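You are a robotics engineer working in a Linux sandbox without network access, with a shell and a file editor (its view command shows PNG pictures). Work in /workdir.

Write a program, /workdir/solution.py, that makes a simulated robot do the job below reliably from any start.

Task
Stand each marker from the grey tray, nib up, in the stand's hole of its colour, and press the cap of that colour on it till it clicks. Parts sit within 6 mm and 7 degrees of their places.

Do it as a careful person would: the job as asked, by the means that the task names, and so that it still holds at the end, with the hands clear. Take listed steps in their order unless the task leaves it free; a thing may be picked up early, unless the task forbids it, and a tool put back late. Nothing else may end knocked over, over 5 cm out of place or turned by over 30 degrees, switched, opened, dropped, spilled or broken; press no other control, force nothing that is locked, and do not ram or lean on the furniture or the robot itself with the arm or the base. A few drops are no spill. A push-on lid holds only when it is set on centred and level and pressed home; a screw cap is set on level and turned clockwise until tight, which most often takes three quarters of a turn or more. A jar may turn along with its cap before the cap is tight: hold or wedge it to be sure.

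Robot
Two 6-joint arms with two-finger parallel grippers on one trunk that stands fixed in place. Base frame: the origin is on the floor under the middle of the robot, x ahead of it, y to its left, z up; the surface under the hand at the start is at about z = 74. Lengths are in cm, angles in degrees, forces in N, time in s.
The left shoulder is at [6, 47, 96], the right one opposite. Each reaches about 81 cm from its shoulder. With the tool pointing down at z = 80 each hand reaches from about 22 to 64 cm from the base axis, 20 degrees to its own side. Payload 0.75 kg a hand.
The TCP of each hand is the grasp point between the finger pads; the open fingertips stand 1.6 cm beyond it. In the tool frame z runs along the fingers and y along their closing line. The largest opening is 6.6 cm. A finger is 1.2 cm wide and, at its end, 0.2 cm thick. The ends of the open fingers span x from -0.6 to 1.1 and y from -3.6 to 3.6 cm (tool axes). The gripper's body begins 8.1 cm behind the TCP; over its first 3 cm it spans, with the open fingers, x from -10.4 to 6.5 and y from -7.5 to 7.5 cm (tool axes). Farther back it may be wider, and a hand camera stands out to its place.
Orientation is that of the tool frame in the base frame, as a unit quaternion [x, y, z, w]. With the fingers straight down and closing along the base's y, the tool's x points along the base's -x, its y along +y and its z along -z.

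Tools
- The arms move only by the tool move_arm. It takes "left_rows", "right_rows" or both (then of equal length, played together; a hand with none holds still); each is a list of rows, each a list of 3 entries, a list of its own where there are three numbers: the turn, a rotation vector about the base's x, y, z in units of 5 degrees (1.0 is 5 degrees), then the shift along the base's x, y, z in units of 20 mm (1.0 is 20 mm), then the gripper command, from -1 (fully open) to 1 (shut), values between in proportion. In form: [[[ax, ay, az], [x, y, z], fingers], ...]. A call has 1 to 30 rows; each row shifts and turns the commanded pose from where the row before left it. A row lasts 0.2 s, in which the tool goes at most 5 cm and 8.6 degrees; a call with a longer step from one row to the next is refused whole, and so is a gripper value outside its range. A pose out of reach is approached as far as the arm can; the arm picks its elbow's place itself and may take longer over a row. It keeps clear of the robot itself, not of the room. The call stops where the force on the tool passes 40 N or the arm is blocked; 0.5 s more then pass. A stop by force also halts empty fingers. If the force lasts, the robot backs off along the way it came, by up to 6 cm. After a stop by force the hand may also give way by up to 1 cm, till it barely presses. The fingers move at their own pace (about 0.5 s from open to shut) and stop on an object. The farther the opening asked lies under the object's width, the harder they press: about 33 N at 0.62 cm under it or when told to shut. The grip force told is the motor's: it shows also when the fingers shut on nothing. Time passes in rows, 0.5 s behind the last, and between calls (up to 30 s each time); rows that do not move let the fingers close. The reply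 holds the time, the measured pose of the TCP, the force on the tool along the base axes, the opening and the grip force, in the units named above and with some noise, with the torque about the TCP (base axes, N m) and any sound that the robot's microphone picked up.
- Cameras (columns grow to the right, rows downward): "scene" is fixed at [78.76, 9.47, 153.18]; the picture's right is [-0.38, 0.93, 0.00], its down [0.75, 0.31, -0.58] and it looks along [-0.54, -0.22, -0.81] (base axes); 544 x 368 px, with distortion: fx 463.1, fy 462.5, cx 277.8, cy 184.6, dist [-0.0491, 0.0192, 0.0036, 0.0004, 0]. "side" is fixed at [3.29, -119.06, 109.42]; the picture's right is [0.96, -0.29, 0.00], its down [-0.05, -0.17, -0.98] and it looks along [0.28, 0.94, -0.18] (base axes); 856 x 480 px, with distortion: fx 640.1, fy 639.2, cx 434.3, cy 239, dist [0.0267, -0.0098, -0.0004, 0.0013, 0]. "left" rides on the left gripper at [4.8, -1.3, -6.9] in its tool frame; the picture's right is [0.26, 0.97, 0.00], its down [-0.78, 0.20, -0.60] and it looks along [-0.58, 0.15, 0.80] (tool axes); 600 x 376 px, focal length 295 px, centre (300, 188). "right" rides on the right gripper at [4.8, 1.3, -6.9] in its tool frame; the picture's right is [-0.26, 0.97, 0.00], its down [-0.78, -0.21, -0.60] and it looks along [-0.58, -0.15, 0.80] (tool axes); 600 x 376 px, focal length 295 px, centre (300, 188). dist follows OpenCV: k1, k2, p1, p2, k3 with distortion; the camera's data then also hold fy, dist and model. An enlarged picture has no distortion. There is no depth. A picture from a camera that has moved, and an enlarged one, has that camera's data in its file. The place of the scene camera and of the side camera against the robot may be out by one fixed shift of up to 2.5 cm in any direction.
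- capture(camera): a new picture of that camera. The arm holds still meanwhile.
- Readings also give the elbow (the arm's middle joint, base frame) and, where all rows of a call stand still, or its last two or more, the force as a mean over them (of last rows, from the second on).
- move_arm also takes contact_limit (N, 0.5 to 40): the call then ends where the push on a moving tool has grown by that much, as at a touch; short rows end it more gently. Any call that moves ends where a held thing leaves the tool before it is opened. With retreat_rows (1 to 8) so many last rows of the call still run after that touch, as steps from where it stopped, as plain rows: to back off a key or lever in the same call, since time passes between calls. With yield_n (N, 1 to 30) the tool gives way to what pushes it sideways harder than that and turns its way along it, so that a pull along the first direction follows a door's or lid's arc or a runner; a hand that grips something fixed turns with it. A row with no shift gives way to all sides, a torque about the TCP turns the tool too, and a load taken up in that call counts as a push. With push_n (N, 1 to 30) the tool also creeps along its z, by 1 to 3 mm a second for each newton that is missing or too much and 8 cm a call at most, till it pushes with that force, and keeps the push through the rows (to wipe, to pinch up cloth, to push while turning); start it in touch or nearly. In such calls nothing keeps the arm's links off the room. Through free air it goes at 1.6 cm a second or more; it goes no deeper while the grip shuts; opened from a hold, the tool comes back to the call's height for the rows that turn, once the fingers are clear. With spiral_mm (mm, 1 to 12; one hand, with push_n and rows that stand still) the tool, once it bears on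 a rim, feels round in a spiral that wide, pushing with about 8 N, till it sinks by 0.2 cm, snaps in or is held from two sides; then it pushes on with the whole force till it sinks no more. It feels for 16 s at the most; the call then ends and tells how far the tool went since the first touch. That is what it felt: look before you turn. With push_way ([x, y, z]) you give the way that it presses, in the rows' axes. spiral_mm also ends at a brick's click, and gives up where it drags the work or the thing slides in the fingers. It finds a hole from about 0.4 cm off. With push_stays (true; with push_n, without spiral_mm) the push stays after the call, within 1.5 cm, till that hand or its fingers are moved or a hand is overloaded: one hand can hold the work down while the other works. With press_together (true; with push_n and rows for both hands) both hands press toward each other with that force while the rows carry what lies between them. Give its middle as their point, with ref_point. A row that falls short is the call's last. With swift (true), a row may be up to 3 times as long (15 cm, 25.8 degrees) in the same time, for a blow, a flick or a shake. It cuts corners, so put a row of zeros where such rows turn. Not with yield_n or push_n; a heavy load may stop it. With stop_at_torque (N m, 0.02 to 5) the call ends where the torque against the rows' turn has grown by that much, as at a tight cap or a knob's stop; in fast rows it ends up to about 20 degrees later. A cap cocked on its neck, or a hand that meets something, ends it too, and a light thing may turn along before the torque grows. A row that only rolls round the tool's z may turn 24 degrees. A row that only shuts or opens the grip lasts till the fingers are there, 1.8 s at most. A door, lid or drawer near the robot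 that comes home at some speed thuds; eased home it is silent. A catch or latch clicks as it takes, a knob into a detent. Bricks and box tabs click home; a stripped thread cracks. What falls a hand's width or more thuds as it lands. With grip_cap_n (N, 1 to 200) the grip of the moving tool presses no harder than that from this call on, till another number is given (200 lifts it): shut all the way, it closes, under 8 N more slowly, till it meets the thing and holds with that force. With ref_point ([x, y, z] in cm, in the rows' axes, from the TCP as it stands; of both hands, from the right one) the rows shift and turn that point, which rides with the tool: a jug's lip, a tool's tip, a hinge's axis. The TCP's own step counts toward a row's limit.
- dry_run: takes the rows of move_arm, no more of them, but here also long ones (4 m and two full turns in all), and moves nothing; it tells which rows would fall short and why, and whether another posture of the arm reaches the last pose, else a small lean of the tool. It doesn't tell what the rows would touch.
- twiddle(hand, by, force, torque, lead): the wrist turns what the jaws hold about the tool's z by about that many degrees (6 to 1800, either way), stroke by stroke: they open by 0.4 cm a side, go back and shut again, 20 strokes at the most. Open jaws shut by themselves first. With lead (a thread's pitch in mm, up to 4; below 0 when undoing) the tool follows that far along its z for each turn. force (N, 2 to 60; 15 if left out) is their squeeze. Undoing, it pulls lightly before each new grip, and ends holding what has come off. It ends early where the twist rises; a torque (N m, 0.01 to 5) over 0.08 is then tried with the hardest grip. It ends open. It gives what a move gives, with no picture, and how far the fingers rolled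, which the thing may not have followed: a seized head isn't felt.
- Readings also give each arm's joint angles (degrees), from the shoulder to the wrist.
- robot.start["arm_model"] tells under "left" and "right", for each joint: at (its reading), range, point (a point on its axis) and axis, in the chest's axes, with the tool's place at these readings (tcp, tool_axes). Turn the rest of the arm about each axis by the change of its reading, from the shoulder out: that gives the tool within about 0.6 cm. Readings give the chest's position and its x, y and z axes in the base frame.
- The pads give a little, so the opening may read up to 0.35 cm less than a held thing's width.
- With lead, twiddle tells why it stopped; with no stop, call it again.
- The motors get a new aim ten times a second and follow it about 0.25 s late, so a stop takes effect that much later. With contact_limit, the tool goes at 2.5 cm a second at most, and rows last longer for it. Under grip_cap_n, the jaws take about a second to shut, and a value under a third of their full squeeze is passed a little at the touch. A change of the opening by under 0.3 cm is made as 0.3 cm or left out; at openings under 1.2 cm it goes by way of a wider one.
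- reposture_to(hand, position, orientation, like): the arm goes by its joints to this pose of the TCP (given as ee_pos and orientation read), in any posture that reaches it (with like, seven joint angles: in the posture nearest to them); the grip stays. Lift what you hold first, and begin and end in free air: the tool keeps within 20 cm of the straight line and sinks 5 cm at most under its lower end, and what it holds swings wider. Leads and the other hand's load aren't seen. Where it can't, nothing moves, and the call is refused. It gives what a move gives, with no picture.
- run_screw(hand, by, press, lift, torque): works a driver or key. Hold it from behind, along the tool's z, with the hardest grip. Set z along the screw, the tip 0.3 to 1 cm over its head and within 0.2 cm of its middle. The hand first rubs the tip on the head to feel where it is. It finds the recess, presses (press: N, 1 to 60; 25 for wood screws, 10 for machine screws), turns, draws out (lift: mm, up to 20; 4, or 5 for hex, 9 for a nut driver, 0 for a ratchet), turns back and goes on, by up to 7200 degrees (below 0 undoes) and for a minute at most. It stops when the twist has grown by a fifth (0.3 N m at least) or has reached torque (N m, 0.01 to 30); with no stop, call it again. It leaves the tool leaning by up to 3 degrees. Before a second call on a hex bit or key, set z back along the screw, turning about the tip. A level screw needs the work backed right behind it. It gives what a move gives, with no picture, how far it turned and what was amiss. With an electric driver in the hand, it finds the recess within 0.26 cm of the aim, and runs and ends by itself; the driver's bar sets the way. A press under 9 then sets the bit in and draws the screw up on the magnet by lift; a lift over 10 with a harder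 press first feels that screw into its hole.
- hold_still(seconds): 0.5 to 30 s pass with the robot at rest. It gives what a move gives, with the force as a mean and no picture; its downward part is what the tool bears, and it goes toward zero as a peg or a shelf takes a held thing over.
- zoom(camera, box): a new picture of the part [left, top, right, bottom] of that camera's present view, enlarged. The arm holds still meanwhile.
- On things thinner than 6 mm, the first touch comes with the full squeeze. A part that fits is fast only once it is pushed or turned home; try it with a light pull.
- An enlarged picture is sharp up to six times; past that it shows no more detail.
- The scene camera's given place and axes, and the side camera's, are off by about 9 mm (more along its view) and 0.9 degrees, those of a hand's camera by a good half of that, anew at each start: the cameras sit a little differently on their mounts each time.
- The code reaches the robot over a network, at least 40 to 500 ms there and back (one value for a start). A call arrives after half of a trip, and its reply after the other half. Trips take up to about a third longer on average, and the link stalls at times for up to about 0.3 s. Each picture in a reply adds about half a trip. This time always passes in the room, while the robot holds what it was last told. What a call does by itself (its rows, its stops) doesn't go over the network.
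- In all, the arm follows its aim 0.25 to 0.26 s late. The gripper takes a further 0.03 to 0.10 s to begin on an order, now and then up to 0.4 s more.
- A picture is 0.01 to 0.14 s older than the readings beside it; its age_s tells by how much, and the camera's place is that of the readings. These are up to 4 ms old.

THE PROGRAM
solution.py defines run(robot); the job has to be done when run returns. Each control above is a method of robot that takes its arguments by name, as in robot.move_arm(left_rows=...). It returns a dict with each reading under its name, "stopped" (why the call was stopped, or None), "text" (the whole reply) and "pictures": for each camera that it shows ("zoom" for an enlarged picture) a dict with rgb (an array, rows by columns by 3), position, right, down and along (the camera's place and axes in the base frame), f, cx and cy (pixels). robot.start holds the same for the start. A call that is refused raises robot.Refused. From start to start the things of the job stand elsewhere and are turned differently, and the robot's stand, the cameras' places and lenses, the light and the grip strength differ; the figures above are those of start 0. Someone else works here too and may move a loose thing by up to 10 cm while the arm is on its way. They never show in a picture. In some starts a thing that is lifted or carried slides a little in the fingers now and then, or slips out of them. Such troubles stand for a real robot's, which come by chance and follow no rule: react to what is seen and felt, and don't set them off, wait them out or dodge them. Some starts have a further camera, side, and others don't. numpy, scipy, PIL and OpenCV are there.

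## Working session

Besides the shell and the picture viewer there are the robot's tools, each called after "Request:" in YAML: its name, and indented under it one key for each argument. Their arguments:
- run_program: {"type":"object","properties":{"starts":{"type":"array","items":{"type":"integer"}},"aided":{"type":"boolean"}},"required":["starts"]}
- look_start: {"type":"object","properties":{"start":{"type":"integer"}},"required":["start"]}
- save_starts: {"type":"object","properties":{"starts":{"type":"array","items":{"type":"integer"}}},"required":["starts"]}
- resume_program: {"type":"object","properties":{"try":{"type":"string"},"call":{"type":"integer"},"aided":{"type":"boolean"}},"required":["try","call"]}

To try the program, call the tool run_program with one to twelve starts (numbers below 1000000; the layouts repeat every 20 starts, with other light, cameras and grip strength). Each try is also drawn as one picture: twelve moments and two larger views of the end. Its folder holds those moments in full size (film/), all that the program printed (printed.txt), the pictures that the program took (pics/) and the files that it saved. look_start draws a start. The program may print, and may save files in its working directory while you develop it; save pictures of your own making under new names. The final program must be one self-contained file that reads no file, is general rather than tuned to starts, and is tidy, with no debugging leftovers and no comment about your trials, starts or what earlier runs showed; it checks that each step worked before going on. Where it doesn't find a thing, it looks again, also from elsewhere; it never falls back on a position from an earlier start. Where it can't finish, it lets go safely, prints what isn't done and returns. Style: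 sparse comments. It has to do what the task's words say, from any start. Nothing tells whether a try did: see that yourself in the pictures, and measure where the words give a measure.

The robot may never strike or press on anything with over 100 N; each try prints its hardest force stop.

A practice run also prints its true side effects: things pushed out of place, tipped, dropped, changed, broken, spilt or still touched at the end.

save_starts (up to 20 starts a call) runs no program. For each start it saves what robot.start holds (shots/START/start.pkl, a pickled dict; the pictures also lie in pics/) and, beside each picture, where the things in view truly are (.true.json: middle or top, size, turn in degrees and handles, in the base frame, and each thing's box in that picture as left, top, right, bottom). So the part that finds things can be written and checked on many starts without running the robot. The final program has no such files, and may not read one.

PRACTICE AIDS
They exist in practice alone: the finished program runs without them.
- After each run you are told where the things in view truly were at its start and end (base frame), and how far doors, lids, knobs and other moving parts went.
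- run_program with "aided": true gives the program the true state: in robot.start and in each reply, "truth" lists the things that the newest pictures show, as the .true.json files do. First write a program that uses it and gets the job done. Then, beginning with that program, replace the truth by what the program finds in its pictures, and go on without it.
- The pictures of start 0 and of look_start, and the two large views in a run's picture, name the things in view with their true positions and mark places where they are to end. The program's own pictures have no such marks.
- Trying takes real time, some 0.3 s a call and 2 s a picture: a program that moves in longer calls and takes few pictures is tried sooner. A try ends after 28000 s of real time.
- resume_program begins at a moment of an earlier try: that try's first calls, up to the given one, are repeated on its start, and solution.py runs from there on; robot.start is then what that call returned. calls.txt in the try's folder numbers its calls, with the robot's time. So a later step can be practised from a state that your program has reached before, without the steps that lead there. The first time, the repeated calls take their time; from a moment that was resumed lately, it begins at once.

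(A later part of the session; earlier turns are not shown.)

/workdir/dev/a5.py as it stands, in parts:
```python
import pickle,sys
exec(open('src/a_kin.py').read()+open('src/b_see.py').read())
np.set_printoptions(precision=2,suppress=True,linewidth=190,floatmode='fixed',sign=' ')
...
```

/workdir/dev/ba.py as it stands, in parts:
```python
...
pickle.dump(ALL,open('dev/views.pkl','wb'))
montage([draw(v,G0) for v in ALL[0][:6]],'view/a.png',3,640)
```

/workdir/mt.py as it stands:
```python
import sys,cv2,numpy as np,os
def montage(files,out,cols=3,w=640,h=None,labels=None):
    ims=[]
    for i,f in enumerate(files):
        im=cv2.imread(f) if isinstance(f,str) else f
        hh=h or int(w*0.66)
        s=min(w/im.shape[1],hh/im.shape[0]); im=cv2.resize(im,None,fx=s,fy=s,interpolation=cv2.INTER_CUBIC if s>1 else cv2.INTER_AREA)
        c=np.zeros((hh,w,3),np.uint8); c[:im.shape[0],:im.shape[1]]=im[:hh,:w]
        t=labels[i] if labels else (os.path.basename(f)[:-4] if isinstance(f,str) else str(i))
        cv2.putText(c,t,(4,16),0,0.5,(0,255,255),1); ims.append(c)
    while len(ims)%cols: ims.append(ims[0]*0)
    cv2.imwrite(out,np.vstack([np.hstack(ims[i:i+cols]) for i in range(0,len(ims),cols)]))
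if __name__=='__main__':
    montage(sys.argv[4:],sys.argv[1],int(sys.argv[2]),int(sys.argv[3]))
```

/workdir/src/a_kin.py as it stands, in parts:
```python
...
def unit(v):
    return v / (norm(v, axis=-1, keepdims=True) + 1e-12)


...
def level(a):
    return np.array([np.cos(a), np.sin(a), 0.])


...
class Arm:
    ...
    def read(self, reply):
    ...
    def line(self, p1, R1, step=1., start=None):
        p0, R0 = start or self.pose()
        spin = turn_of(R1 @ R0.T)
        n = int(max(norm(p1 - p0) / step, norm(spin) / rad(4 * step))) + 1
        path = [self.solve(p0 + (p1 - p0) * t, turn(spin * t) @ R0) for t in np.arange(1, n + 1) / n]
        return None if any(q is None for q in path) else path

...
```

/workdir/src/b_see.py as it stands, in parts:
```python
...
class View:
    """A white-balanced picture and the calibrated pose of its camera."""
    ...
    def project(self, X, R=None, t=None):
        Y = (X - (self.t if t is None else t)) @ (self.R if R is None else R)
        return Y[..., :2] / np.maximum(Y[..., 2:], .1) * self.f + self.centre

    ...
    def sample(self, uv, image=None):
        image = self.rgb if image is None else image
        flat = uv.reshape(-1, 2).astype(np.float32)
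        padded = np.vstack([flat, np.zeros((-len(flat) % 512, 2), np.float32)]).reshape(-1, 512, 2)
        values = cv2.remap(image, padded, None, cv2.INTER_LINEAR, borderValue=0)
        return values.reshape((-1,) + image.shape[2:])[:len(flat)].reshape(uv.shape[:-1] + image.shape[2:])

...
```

```bash
cd /workdir; cat > dev/g1.py <<'E'
import pickle,sys; sys.path.insert(0,'.')
exec(open('src/a_kin.py').read()+open('src/b_see.py').read())
from mt import montage
SAVE,stand,T=pickle.load(open('runs/005_start0/log.pkl','rb'))
def mk(d):
    v=View.__new__(View); v.__dict__.update(d); v.rgb=d['rgb'].astype(np.float32)/150; v.size=np.array(v.rgb.shape[1::-1]); return v
V=[mk(d) for d in SAVE]
def ortho(v,o,ex,ey,xs,ys,px,step=1,lab=True):
    X=o+np.arange(xs[0],xs[1],1/px)[None,:,None]*ex+np.arange(ys[0],ys[1],1/px)[:,None,None]*ey
    im=np.clip(v.sample(v.project(X))[...,::-1]*190,0,255).astype(np.uint8).copy(); ov=im.copy()
    for x in np.arange(np.ceil(xs[0]/step)*step,xs[1],step):
        c=int(round((x-xs[0])*px)); cv2.line(ov,(c,0),(c,9999),(0,255,255) if x==0 else (255,255,0),1); cv2.putText(im,f'{x:g}',(c+2,im.shape[0]-4),0,.4,(0,0,255),1)
    for y in np.arange(np.ceil(ys[0]/step)*step,ys[1],step):
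        c=int(round((y-ys[0])*px)); cv2.line(ov,(0,c),(9999,c),(0,255,255) if y==0 else (255,255,0),1); cv2.putText(im,f'{y:g}',(2,c-2),0,.4,(0,0,255),1)
    return cv2.addWeighted(im,.7,ov,.3,0)
if __name__=='__main__':
    print([(i,v.tag) for i,v in enumerate(V) if v.tag!='cal'])
    ims=[]
    for v in V:
        if 'marker' in v.tag:
            X=np.array(T[v.tag]['centre']); ex=np.array([1.,0,0]); ey=unit(np.cross(v.t-X,ex)); 
            ims.append(ortho(v,X,ex,ey,(-7.2,7.2),(-1.5,1.5),65))
    cv2.imwrite('view/a.png',np.vstack([np.hstack(ims[i:i+2]) for i in range(0,6,2)]))
    montage([np.clip(v.rgb[...,::-1]*190,0,255).astype(np.uint8) for v in V if 'cap' in v.tag][:6],'view/b.png',3,600)
E
python3 dev/g1.py
```

```text
[(18, 'orange sketch marker'), (19, 'orange sketch marker'), (20, 'green whiteboard marker'), (21, 'green whiteboard marker'), (22, 'black cap'), (23, 'black cap'), (24, 'pink cap'), (25, 'pink cap'), (26, 'red cap'), (27, 'red cap'), (28, 'survey'), (29, 'survey'), (30, 'survey'), (31, 'survey'), (32, 'purple sketch marker'), (33, 'purple sketch marker'), (34, 'green cap'), (35, 'survey'), (36, 'survey'), (37, 'survey'), (38, 'survey'), (39, 'finger0'), (40, 'hand0'), (41, 'finger90'), (42, 'hand90'), (43, 'own6.6'), (44, 'own4'), (45, 'own2.5'), (46, 'own1.5'), (47, 'own6.6'), (48, 'own4'), (49, 'own2.5'), (50, 'own1.5')]
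```

View /workdir/view/a.png

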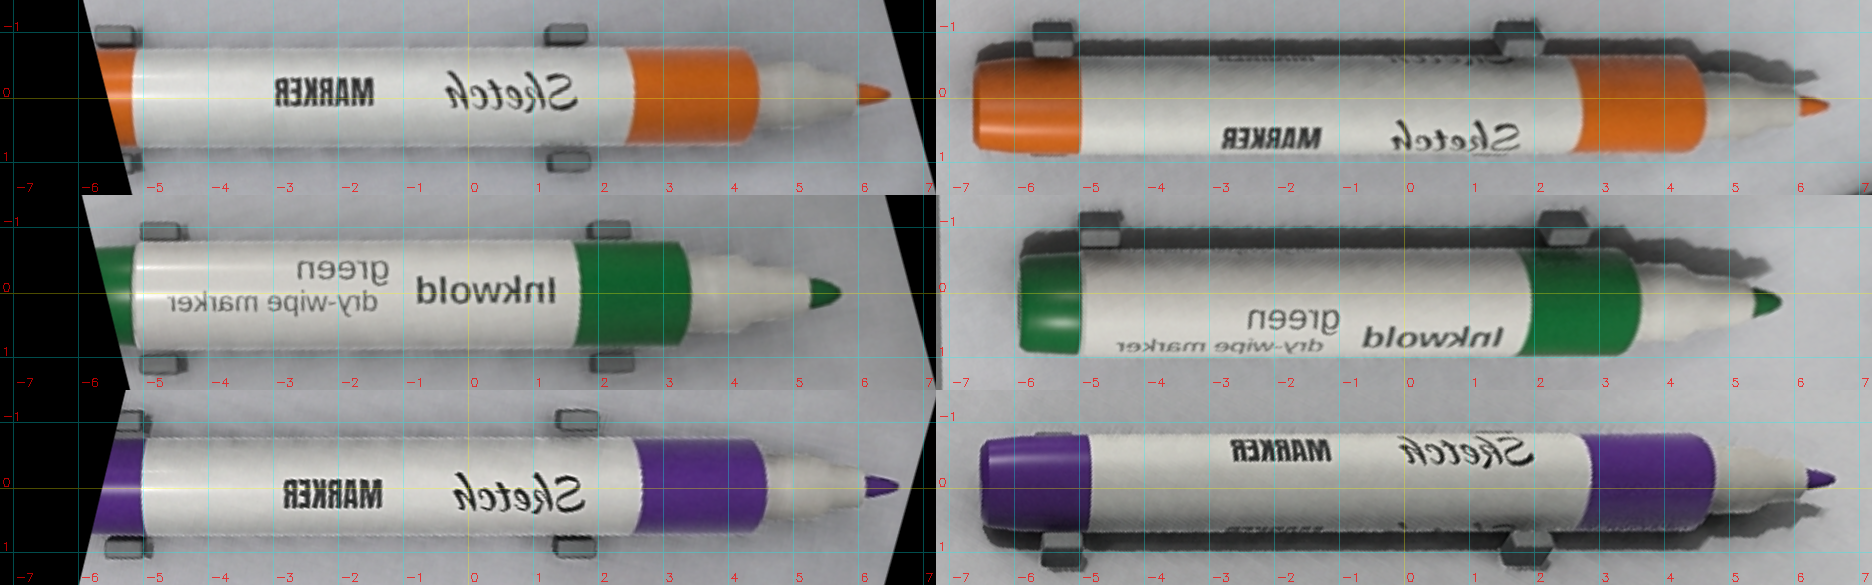

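View /workdir/view/b.png

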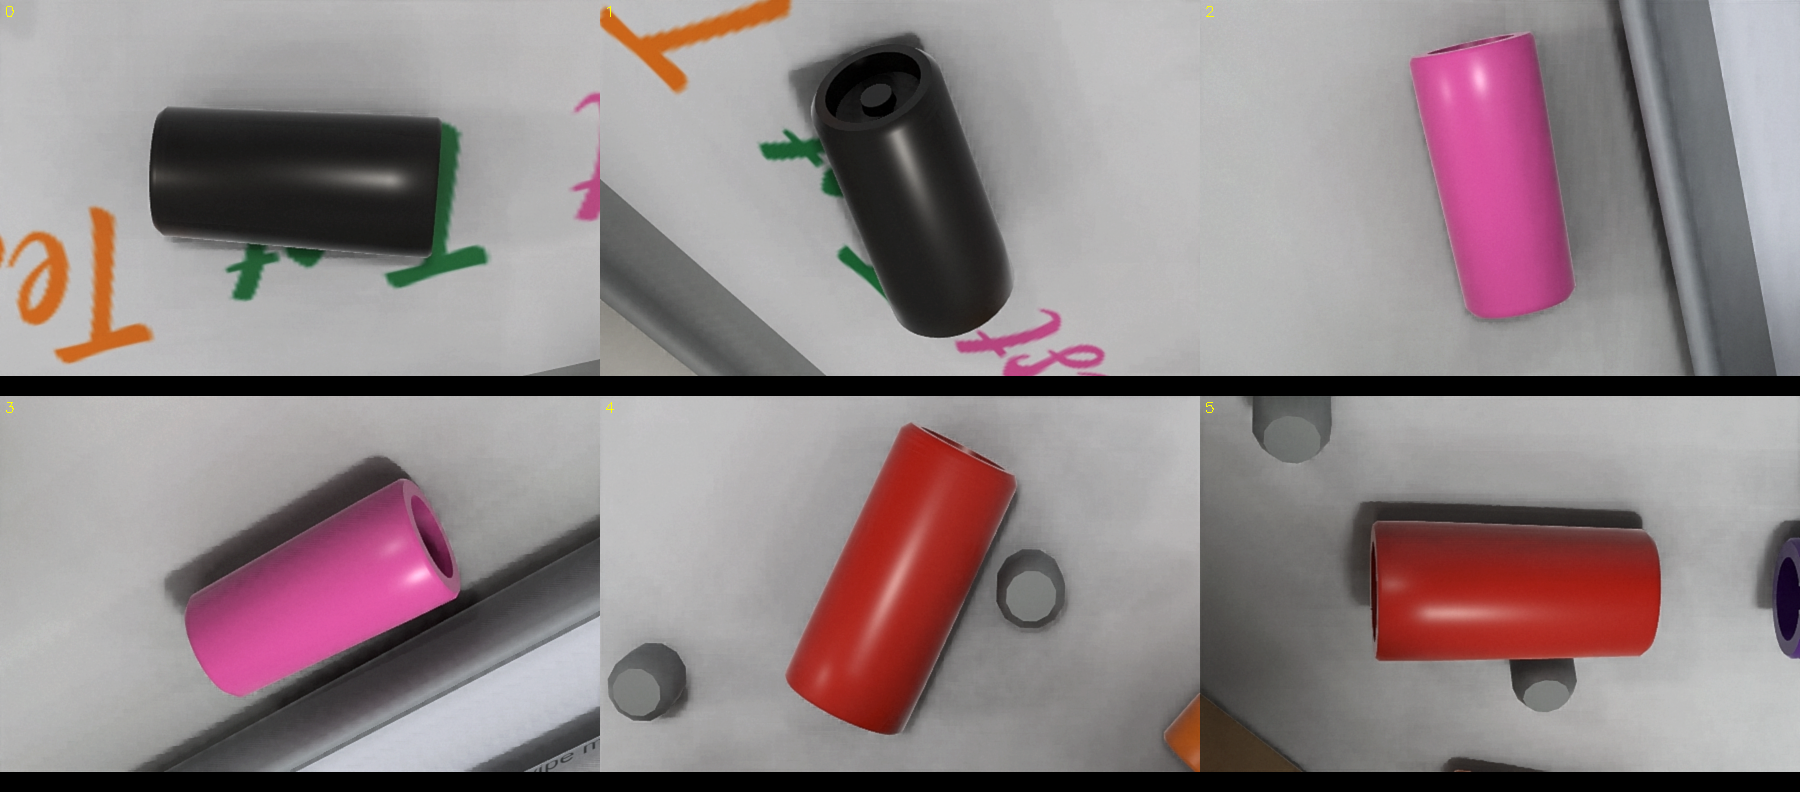

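```bash
cd /workdir; cat > dev/g2.py <<'E'
exec(open('dev/g1.py').read().split("if __name__")[0])
ims=[]
for i in (22,27,26,24,25,34):
    v=V[i]; t=T[v.tag]; X=np.array(t['centre']); ex=level(rad(t['yaw']+90)); ey=unit(np.cross(v.t-X,ex)); print(v.tag,t['yaw'],deg(np.arcsin(unit(v.t-X)@ex)))
    ims.append(ortho(v,X,ex,ey,(-2.25,2.25),(-1.25,1.25),140,.5))
cv2.imwrite('view/a.png',np.vstack([np.hstack(ims[i:i+3]) for i in range(0,6,3)]))
ims=[]
for i,ax in ((39,1),(41,0),(40,1),(42,0)):
    v=V[i]; p,R=v.other[1]; print(R.T@unit(v.t-p)); v.rgb=v.rgb**.6
    if i in(39,41):
        e=R[:,0] if abs(R[:,0]@unit(v.t-p))<.5 else R[:,1]; ims.append(ortho(v,p,e,R[:,2],(-5,5),(-9,2.5),55))
    else:
        e=R[:,0] if abs(R[:,0]@unit(v.t-p))<.5 else R[:,1]; ims.append(ortho(v,p,e,R[:,2],(-13,13),(-24,2.5),23.85,2))
h=min(i.shape[0] for i in ims)
cv2.imwrite('view/b.png',np.hstack([i[:h] for i in ims]))
E
python3 dev/g2.py
```

```text
black cap -107.0 -8.66463989386301
red cap 140.0 42.13933302573738
red cap 140.0 0.5048254550369162
pink cap -6.0 5.0191353501269385
pink cap -6.0 -39.17317095525758
green cap 95.0 17.055113368478686
[-2.93468104e-04  9.84881670e-01 -1.73228201e-01]
[-0.98631707 -0.00698148 -0.16471154]
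[-2.93468104e-04  9.84881670e-01 -1.73228201e-01]
[-0.98631707 -0.00698148 -0.16471154]
```

View /workdir/view/a.png

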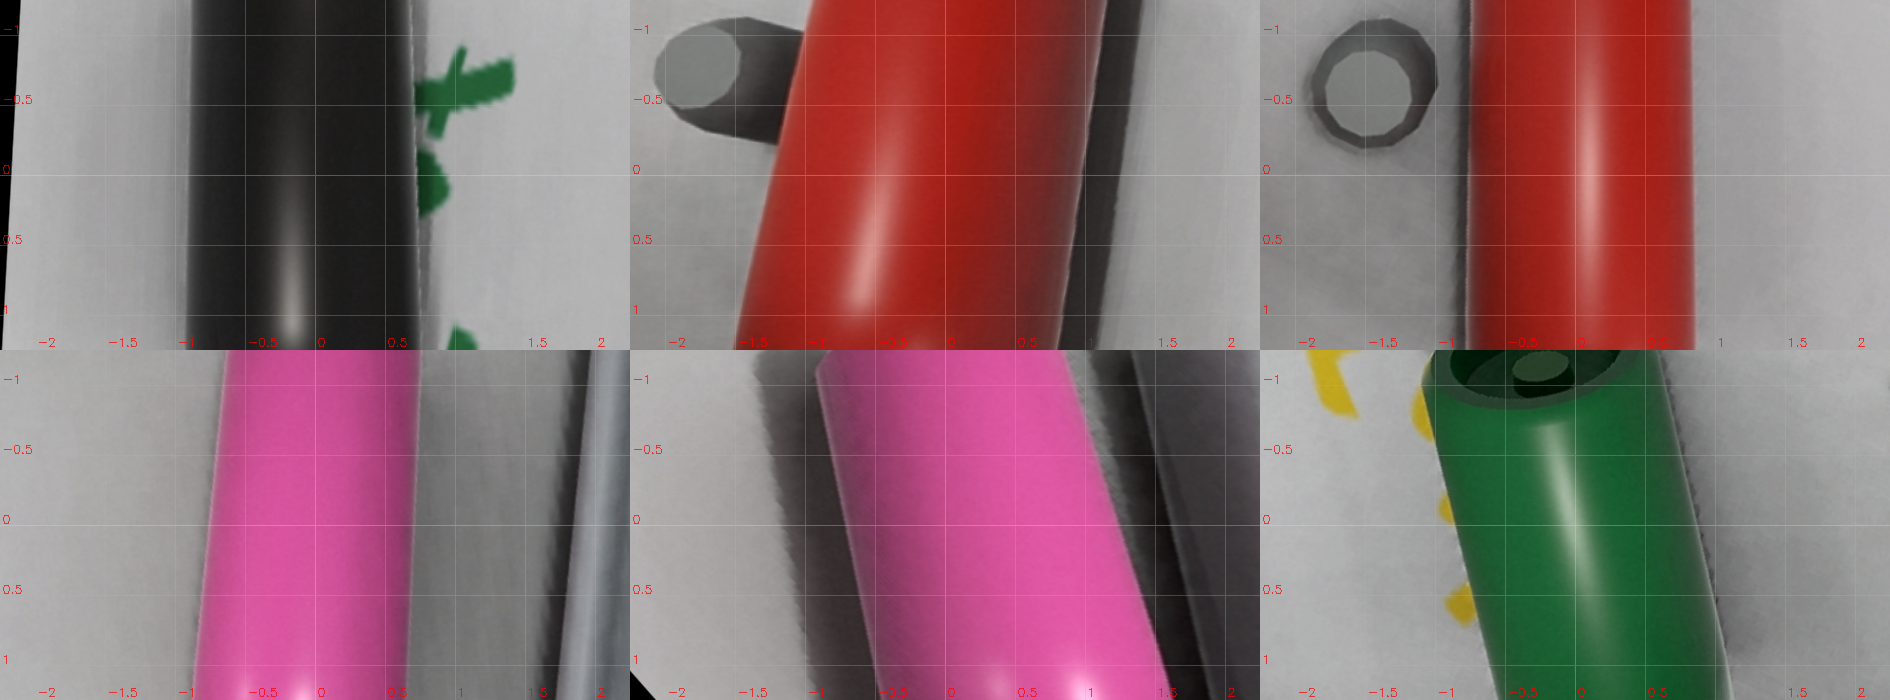

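View /workdir/view/b.png

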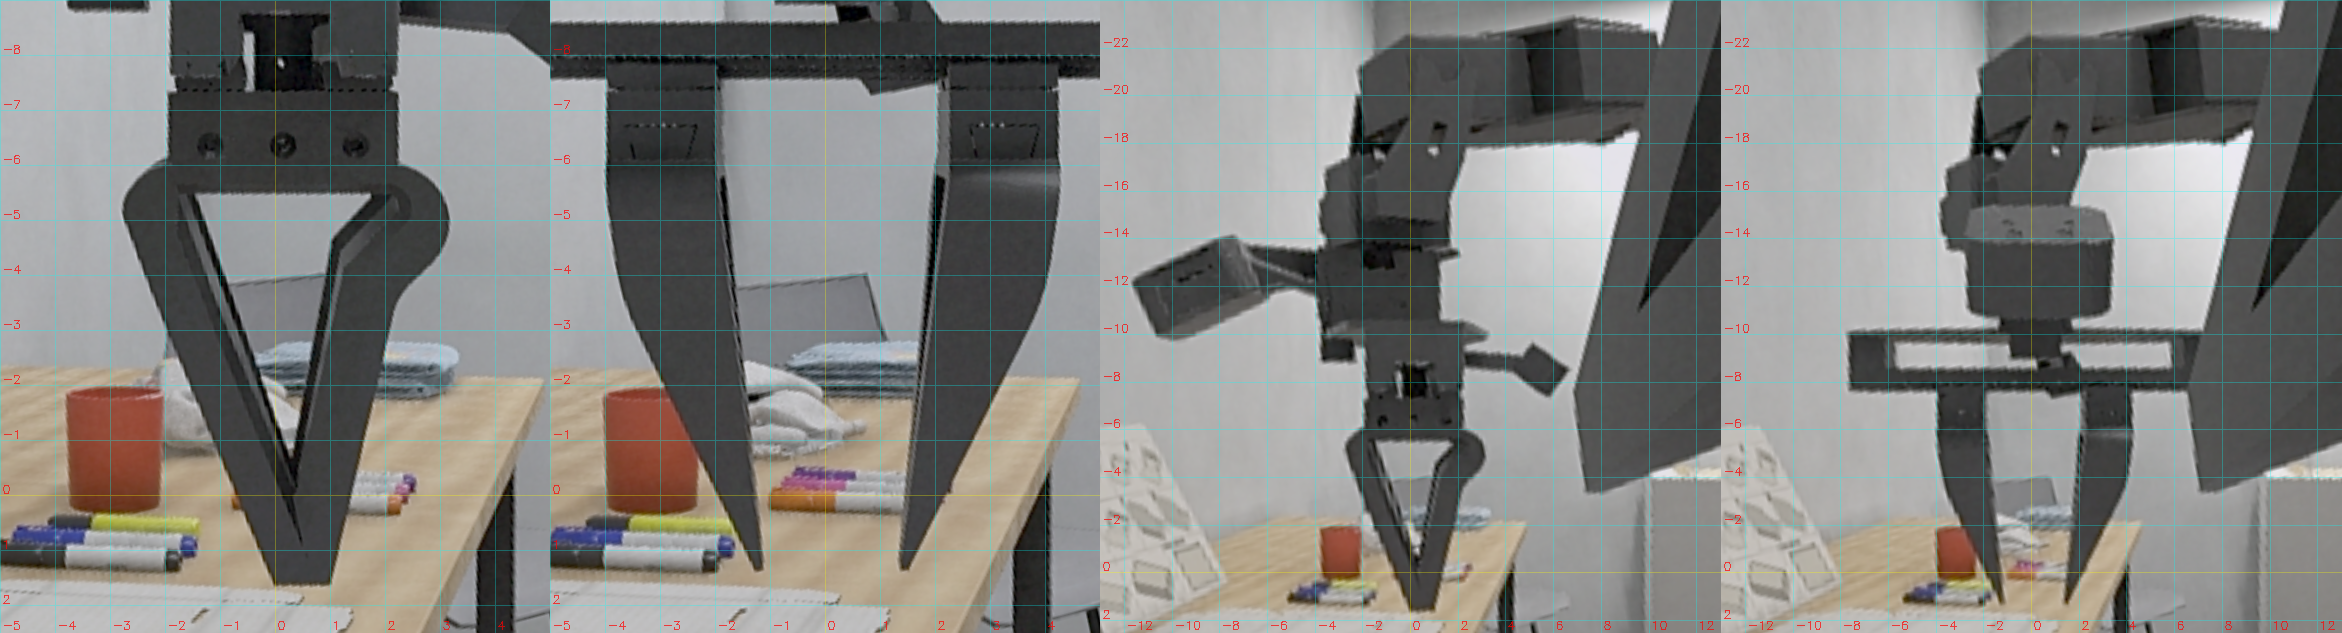

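```bash
cd /workdir; cat > dev/g3.py <<'E'
exec(open('dev/g1.py').read().split("if __name__")[0])
ims=[]
for i in (22,27,26,24,25,34):
    v=V[i]; t=T[v.tag]; X=np.array(t['centre']); ex=level(rad(t['yaw'])); ey=unit(np.cross(v.t-X,ex)); print(v.tag,t['yaw'],deg(np.arcsin(unit(v.t-X)@ex)))
    ims.append(ortho(v,X,ex,ey,(-2.25,2.25),(-1.25,1.25),140,.5))
cv2.imwrite('view/a.png',np.vstack([np.hstack(ims[i:i+3]) for i in range(0,6,3)]))
o=np.array([49.6,-6.5,74.4]); ex=np.array([0,1.,0]); ey=np.array([1.,0,0])
a=ortho(V[28],o,ex,ey,(-34,4),(-20,10),25,2); b=ortho(V[35],o,ex,ey,(-4,34),(-20,10),25,2)
cv2.imwrite('view/b.png',np.hstack([a,b]))
E
python3 dev/g3.py
```

```text
black cap -107.0 -3.2352680490096217
red cap 140.0 -7.571454781846643
red cap 140.0 9.200235912189779
pink cap -6.0 -7.6332300143931935
pink cap -6.0 -15.370033770071661
green cap 95.0 36.90334072238742
```

View /workdir/view/a.png

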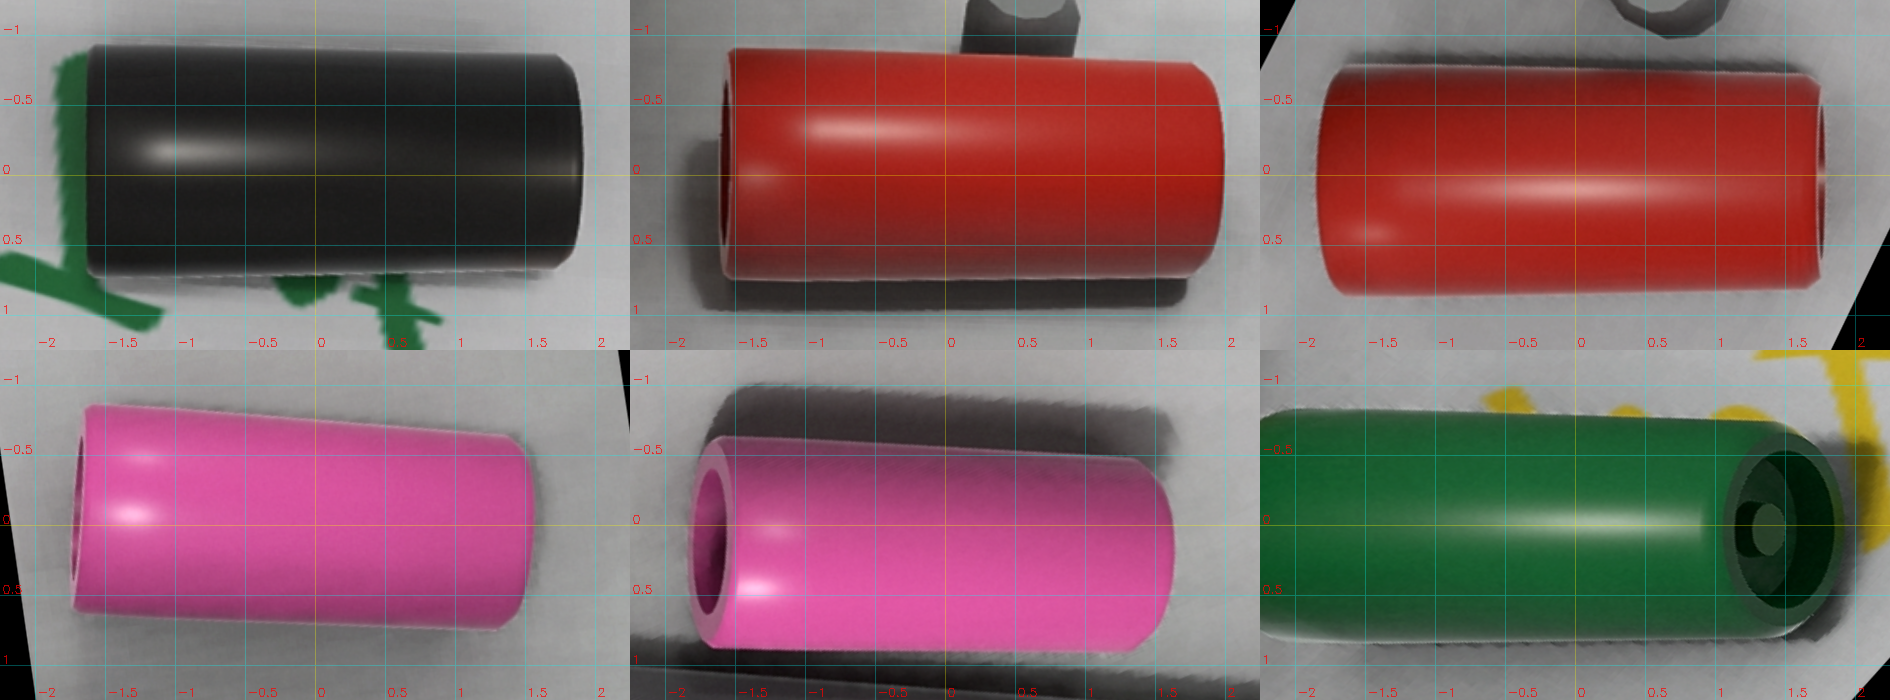

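View /workdir/view/b.png

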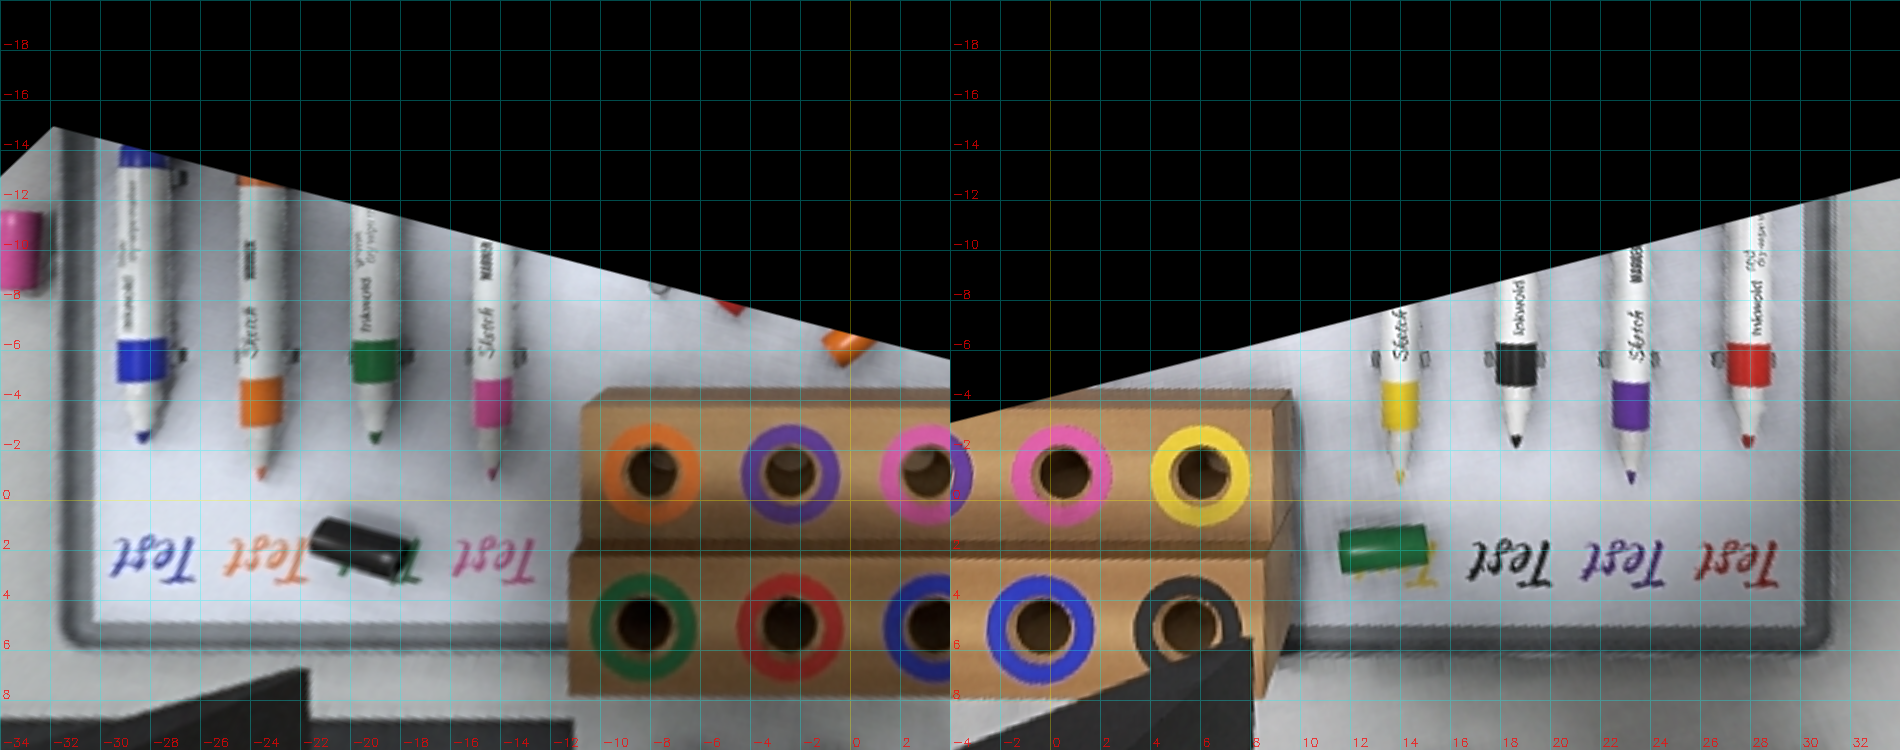

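```bash
cd /workdir && ls && ls src dev runs view && cat src/a_kin.py
```

```text
dev
mont.py
mt.py
pics
runs
shots
solution.py
src
start0
tr.py
view
dev:
a3.py
a4.py
a5.py
ba.py
ba2.py
ba3.py
ba4.py
col0.py
design.py
g1.py
g2.py
g3.py
kin0.py
p2.py
p3.py
p4.py
poses.pkl
views.pkl
vis0.py

runs:
002_start0
003_start0
003_start3
003_start7
004_start0
005_start0

src:
a_kin.py
b_see.py

view:
a.png
b.png
m_scene_0.png
m_scene_12.png
m_scene_18.png
m_scene_6.png
"""Stands eight markers nib up in their stand and presses the caps on.

Both arms first calibrate themselves on the coloured rings of the stand. Markers and caps
are then found by fitting their known shapes to the hand cameras' pictures. One arm works
while the other watches. Lengths are in cm, angles in radians.
"""
import itertools

import cv2
import numpy as np
from numpy import degrees as deg, radians as rad
from numpy.linalg import norm
from scipy.optimize import least_squares
from scipy.spatial.transform import Rotation

UP = np.array([0., 0., 1.])


def rot_y(a):
    c, s = np.cos(a), np.sin(a)
    return np.array([[c, 0, s], [0, 1, 0], [-s, 0, c]])


def rot_z(a):
    c, s = np.cos(a), np.sin(a)
    return np.array([[c, -s, 0], [s, c, 0], [0, 0, 1]])


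def turn(v):
    return cv2.Rodrigues(np.array(v, float))[0]


def turn_of(R):
    return Rotation.from_matrix(R).as_rotvec()


def unit(v):
    return v / (norm(v, axis=-1, keepdims=True) + 1e-12)


def wrap(a):
    return (a + np.pi) % (2 * np.pi) - np.pi


def heading(v):
    return np.arctan2(v[1], v[0])


def level(a):
    return np.array([np.cos(a), np.sin(a), 0.])


def circle(n):
    a = np.arange(n) * 2 * np.pi / n
    return np.stack([np.cos(a), np.sin(a), 0 * a], 1)


def grid(*axes):
    return np.stack(np.meshgrid(*axes, indexing='ij'), -1)


def tool_axes(azimuth, pitch, roll=0.):
    """The tool points along azimuth, pitch below the horizontal, with its camera underneath."""
    return rot_z(azimuth) @ rot_y(np.pi / 2 + pitch) @ rot_z(roll)


class Trouble(Exception):
    """A step did not work out."""


# ---------------------------------------------------------------- arms

UPPER_ARM, FOREARM, HAND, BEND = np.hypot(30, 6), 30., 19.97, np.arctan2(6, 30)
LOWEST = rad([-172, -100, 27, -171, 14, -171])
HIGHEST = rad([172, 67, 170, 171, 122, 171])
FRICTION_BAND = rad([.12, .76, .44, .15, .22, .18])
SAG = rad([0, .16, .08, .7, .2, 0])
COMPLIANCE = rad([1.3, .22, .25, 5.7, 1.55, 5.7])
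JOINT_STEP = rad([.035, .035, .04, .1, .07, .2])
OPEN = 6.6


class Arm:
    """Joint-space control of one arm. All poses are true ones: readings plus calibration."""

    def __init__(self, robot, name):
        self.robot, self.name = robot, name
        self.side = 1 if name == 'left' else -1
        self.shoulder = np.array([6., 47. * self.side, 96.])
        self.offset = np.zeros(6)
        self.mount = np.zeros(6)
        self.play = np.zeros(6)
        self.opening = OPEN
        self.held = None
        self.white = None
        self.read(robot.start)
        self.read_camera(robot.start['pictures'][name])

    def frames(self, q):
        base = rot_z(q[0])
        elbow = self.shoulder + base @ rot_y(q[1] + BEND)[:, 2] * UPPER_ARM
        fore = base @ rot_y(q[1] + q[2])
        wrist = elbow + fore[:, 2] * FOREARM
        rolled = fore @ rot_z(q[3])
        R = rolled @ rot_y(q[4]) @ rot_z(q[5])
        axes = np.array([UP, base[:, 1], base[:, 1], fore[:, 2], rolled[:, 1], R[:, 2]])
        pivots = np.array([self.shoulder, self.shoulder, elbow, wrist, wrist, wrist])
        return wrist + R[:, 2] * HAND, R, axes, pivots

    def pose(self, q=None):
        return self.frames(self.q if q is None else q)[:2]

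    def jacobian(self, q):
        p, _, axes, pivots = self.frames(q)
        return np.vstack([np.cross(axes, p - pivots).T, axes.T])

    def solve(self, p, R):
        w = p - R[:, 2] * HAND - self.shoulder
        c = (w @ w - UPPER_ARM ** 2 - FOREARM ** 2) / (2 * UPPER_ARM * FOREARM)
        if abs(c) >= 1:
            return None
        b = np.arccos(c)
        lean = np.arctan2(norm(w[:2]), w[2]) - np.arctan2(FOREARM * np.sin(b), UPPER_ARM + FOREARM * c)
        M = (rot_z(heading(w)) @ rot_y(lean + b)).T @ R
        q = np.array([heading(w), lean - BEND, b + BEND, np.arctan2(M[1, 2], M[0, 2]),
                      np.arccos(np.clip(M[2, 2], -1, 1)), np.arctan2(M[2, 1], -M[2, 0])])
        return q if (q - self.offset > LOWEST).all() and (q - self.offset < HIGHEST).all() else None

    def sag(self, q):
        p, R, axes, pivots = self.frames(q)
        elbow, wrist = pivots[2], pivots[3]
        torque = np.zeros(6)
        for last, centre, kg in ((1, (self.shoulder + elbow) / 2, .8), (2, .4 * elbow + .6 * wrist, .95),
                                 (4, wrist + 8 * R[:, 2], .85)):
            torque[:last + 1] += (axes * np.cross(centre - pivots, UP)).sum(1)[:last + 1] * .098 * kg
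        return SAG * torque

    @property
    def q(self):
        return self.reading + self.offset

    def read(self, reply):
        n, s = self.name, -self.side
        q = rad(np.delete(reply[n + '_joint angles'], 2)) * [s, 1, 1, s, 1, s]
        p, R = self.pose(q)
        miss = np.r_[reply[n + '_ee_pos'] - p, turn_of(Rotation.from_quat(reply[n + '_orientation']).as_matrix() @ R.T)]
        w = np.repeat([1 / .015, 1 / rad(.06)], 3)
        J = self.jacobian(q) * w[:, None]
        self.reading = q + np.linalg.solve(J.T @ J + np.eye(6) / rad(.05) ** 2, J.T @ (miss * w))
        self.width = reply[n + '_gripper_width']
        self.force = np.array(reply[n + '_contact_force'])

    def read_camera(self, picture):
        p, R = self.pose(self.reading)
        axes, place = camera_frame(picture)
        self.camera = R.T @ axes, R.T @ (place - p)

    def camera_pose(self, p, R):
        axes, place = self.camera
        return R @ axes @ turn(self.mount[:3]), p + R @ (place + self.mount[3:])

    def follow(self, path, opening=None, rest=0, **options):
        """Runs through joint positions, one to a row, leading each joint by its sag and friction."""
        if opening is not None:
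            self.opening = opening
        fingers = float(np.clip(1 - 2 * self.opening / OPEN, -1, 1))
        aims, last = [self.reading + self.sag(self.q) + self.play * FRICTION_BAND], self.q
        for q in path:
            moves = np.abs(q - last) > JOINT_STEP
            self.play = np.where(moves, np.sign(q - last), self.play)
            last = np.where(moves, q, last)
            aims.append(last - self.offset + self.sag(q) + self.play * FRICTION_BAND)
        return self.send(aims, fingers, rest, **options)

    def send(self, aims, fingers, rest=0, **options):
        poses = [self.pose(q) for q in aims]
        rows = []
        for (p0, R0), (p1, R1) in zip(poses, poses[1:]):
            spin, shift = deg(turn_of(R1 @ R0.T)) / 5, (p1 - p0) / 2
            n = int(max(norm(spin) / 1.65, norm(shift) / 2.4)) + 1
            rows += [[(spin / n).tolist(), (shift / n).tolist(), fingers]] * n
        rows += [[[0, 0, 0], [0, 0, 0], fingers]] * rest
        parts = -(-len(rows) // 30)
        for i in range(parts):
            part = rows[i * len(rows) // parts:(i + 1) * len(rows) // parts]
            reply = self.robot.move_arm(**{self.name + '_rows': part}, **options)
            self.read(reply)
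            if reply['stopped']:
                self.play = np.zeros(6)
                break
        return reply

    def sweep(self, q0, q1, step=3.5):
        (p0, R0), (p1, R1) = self.pose(q0), self.pose(q1)
        n = int(max(norm(p1 - p0) / step, norm(q1 - q0) / rad(2 * step))) + 1
        return [q0 + (q1 - q0) * (i + 1) / n for i in range(n)]

    def line(self, p1, R1, step=1., start=None):
        p0, R0 = start or self.pose()
        spin = turn_of(R1 @ R0.T)
        n = int(max(norm(p1 - p0) / step, norm(spin) / rad(4 * step))) + 1
        path = [self.solve(p0 + (p1 - p0) * t, turn(spin * t) @ R0) for t in np.arange(1, n + 1) / n]
        return None if any(q is None for q in path) else path

    def settle(self, q, within=.06):
        """Corrects the pose until the tool is where these joint angles put it."""
        p, R = self.pose(q)
        for _ in range(7):
            p0, R0 = self.pose()
            if norm(p - p0) < within and norm(turn_of(R @ R0.T)) < rad(7 * within):
                return True
            self.follow([q])
        return norm(p - self.pose()[0]) < 3 * within

    def grip(self, opening, **options):
        return self.follow([], opening, rest=2, **options)

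    def look(self, box=None):
        if box is None:
            picture = self.robot.capture(camera=self.name)['pictures'][self.name]
        else:
            picture = self.robot.zoom(camera=self.name, box=box)['pictures']['zoom']
        return View(picture, self)
```

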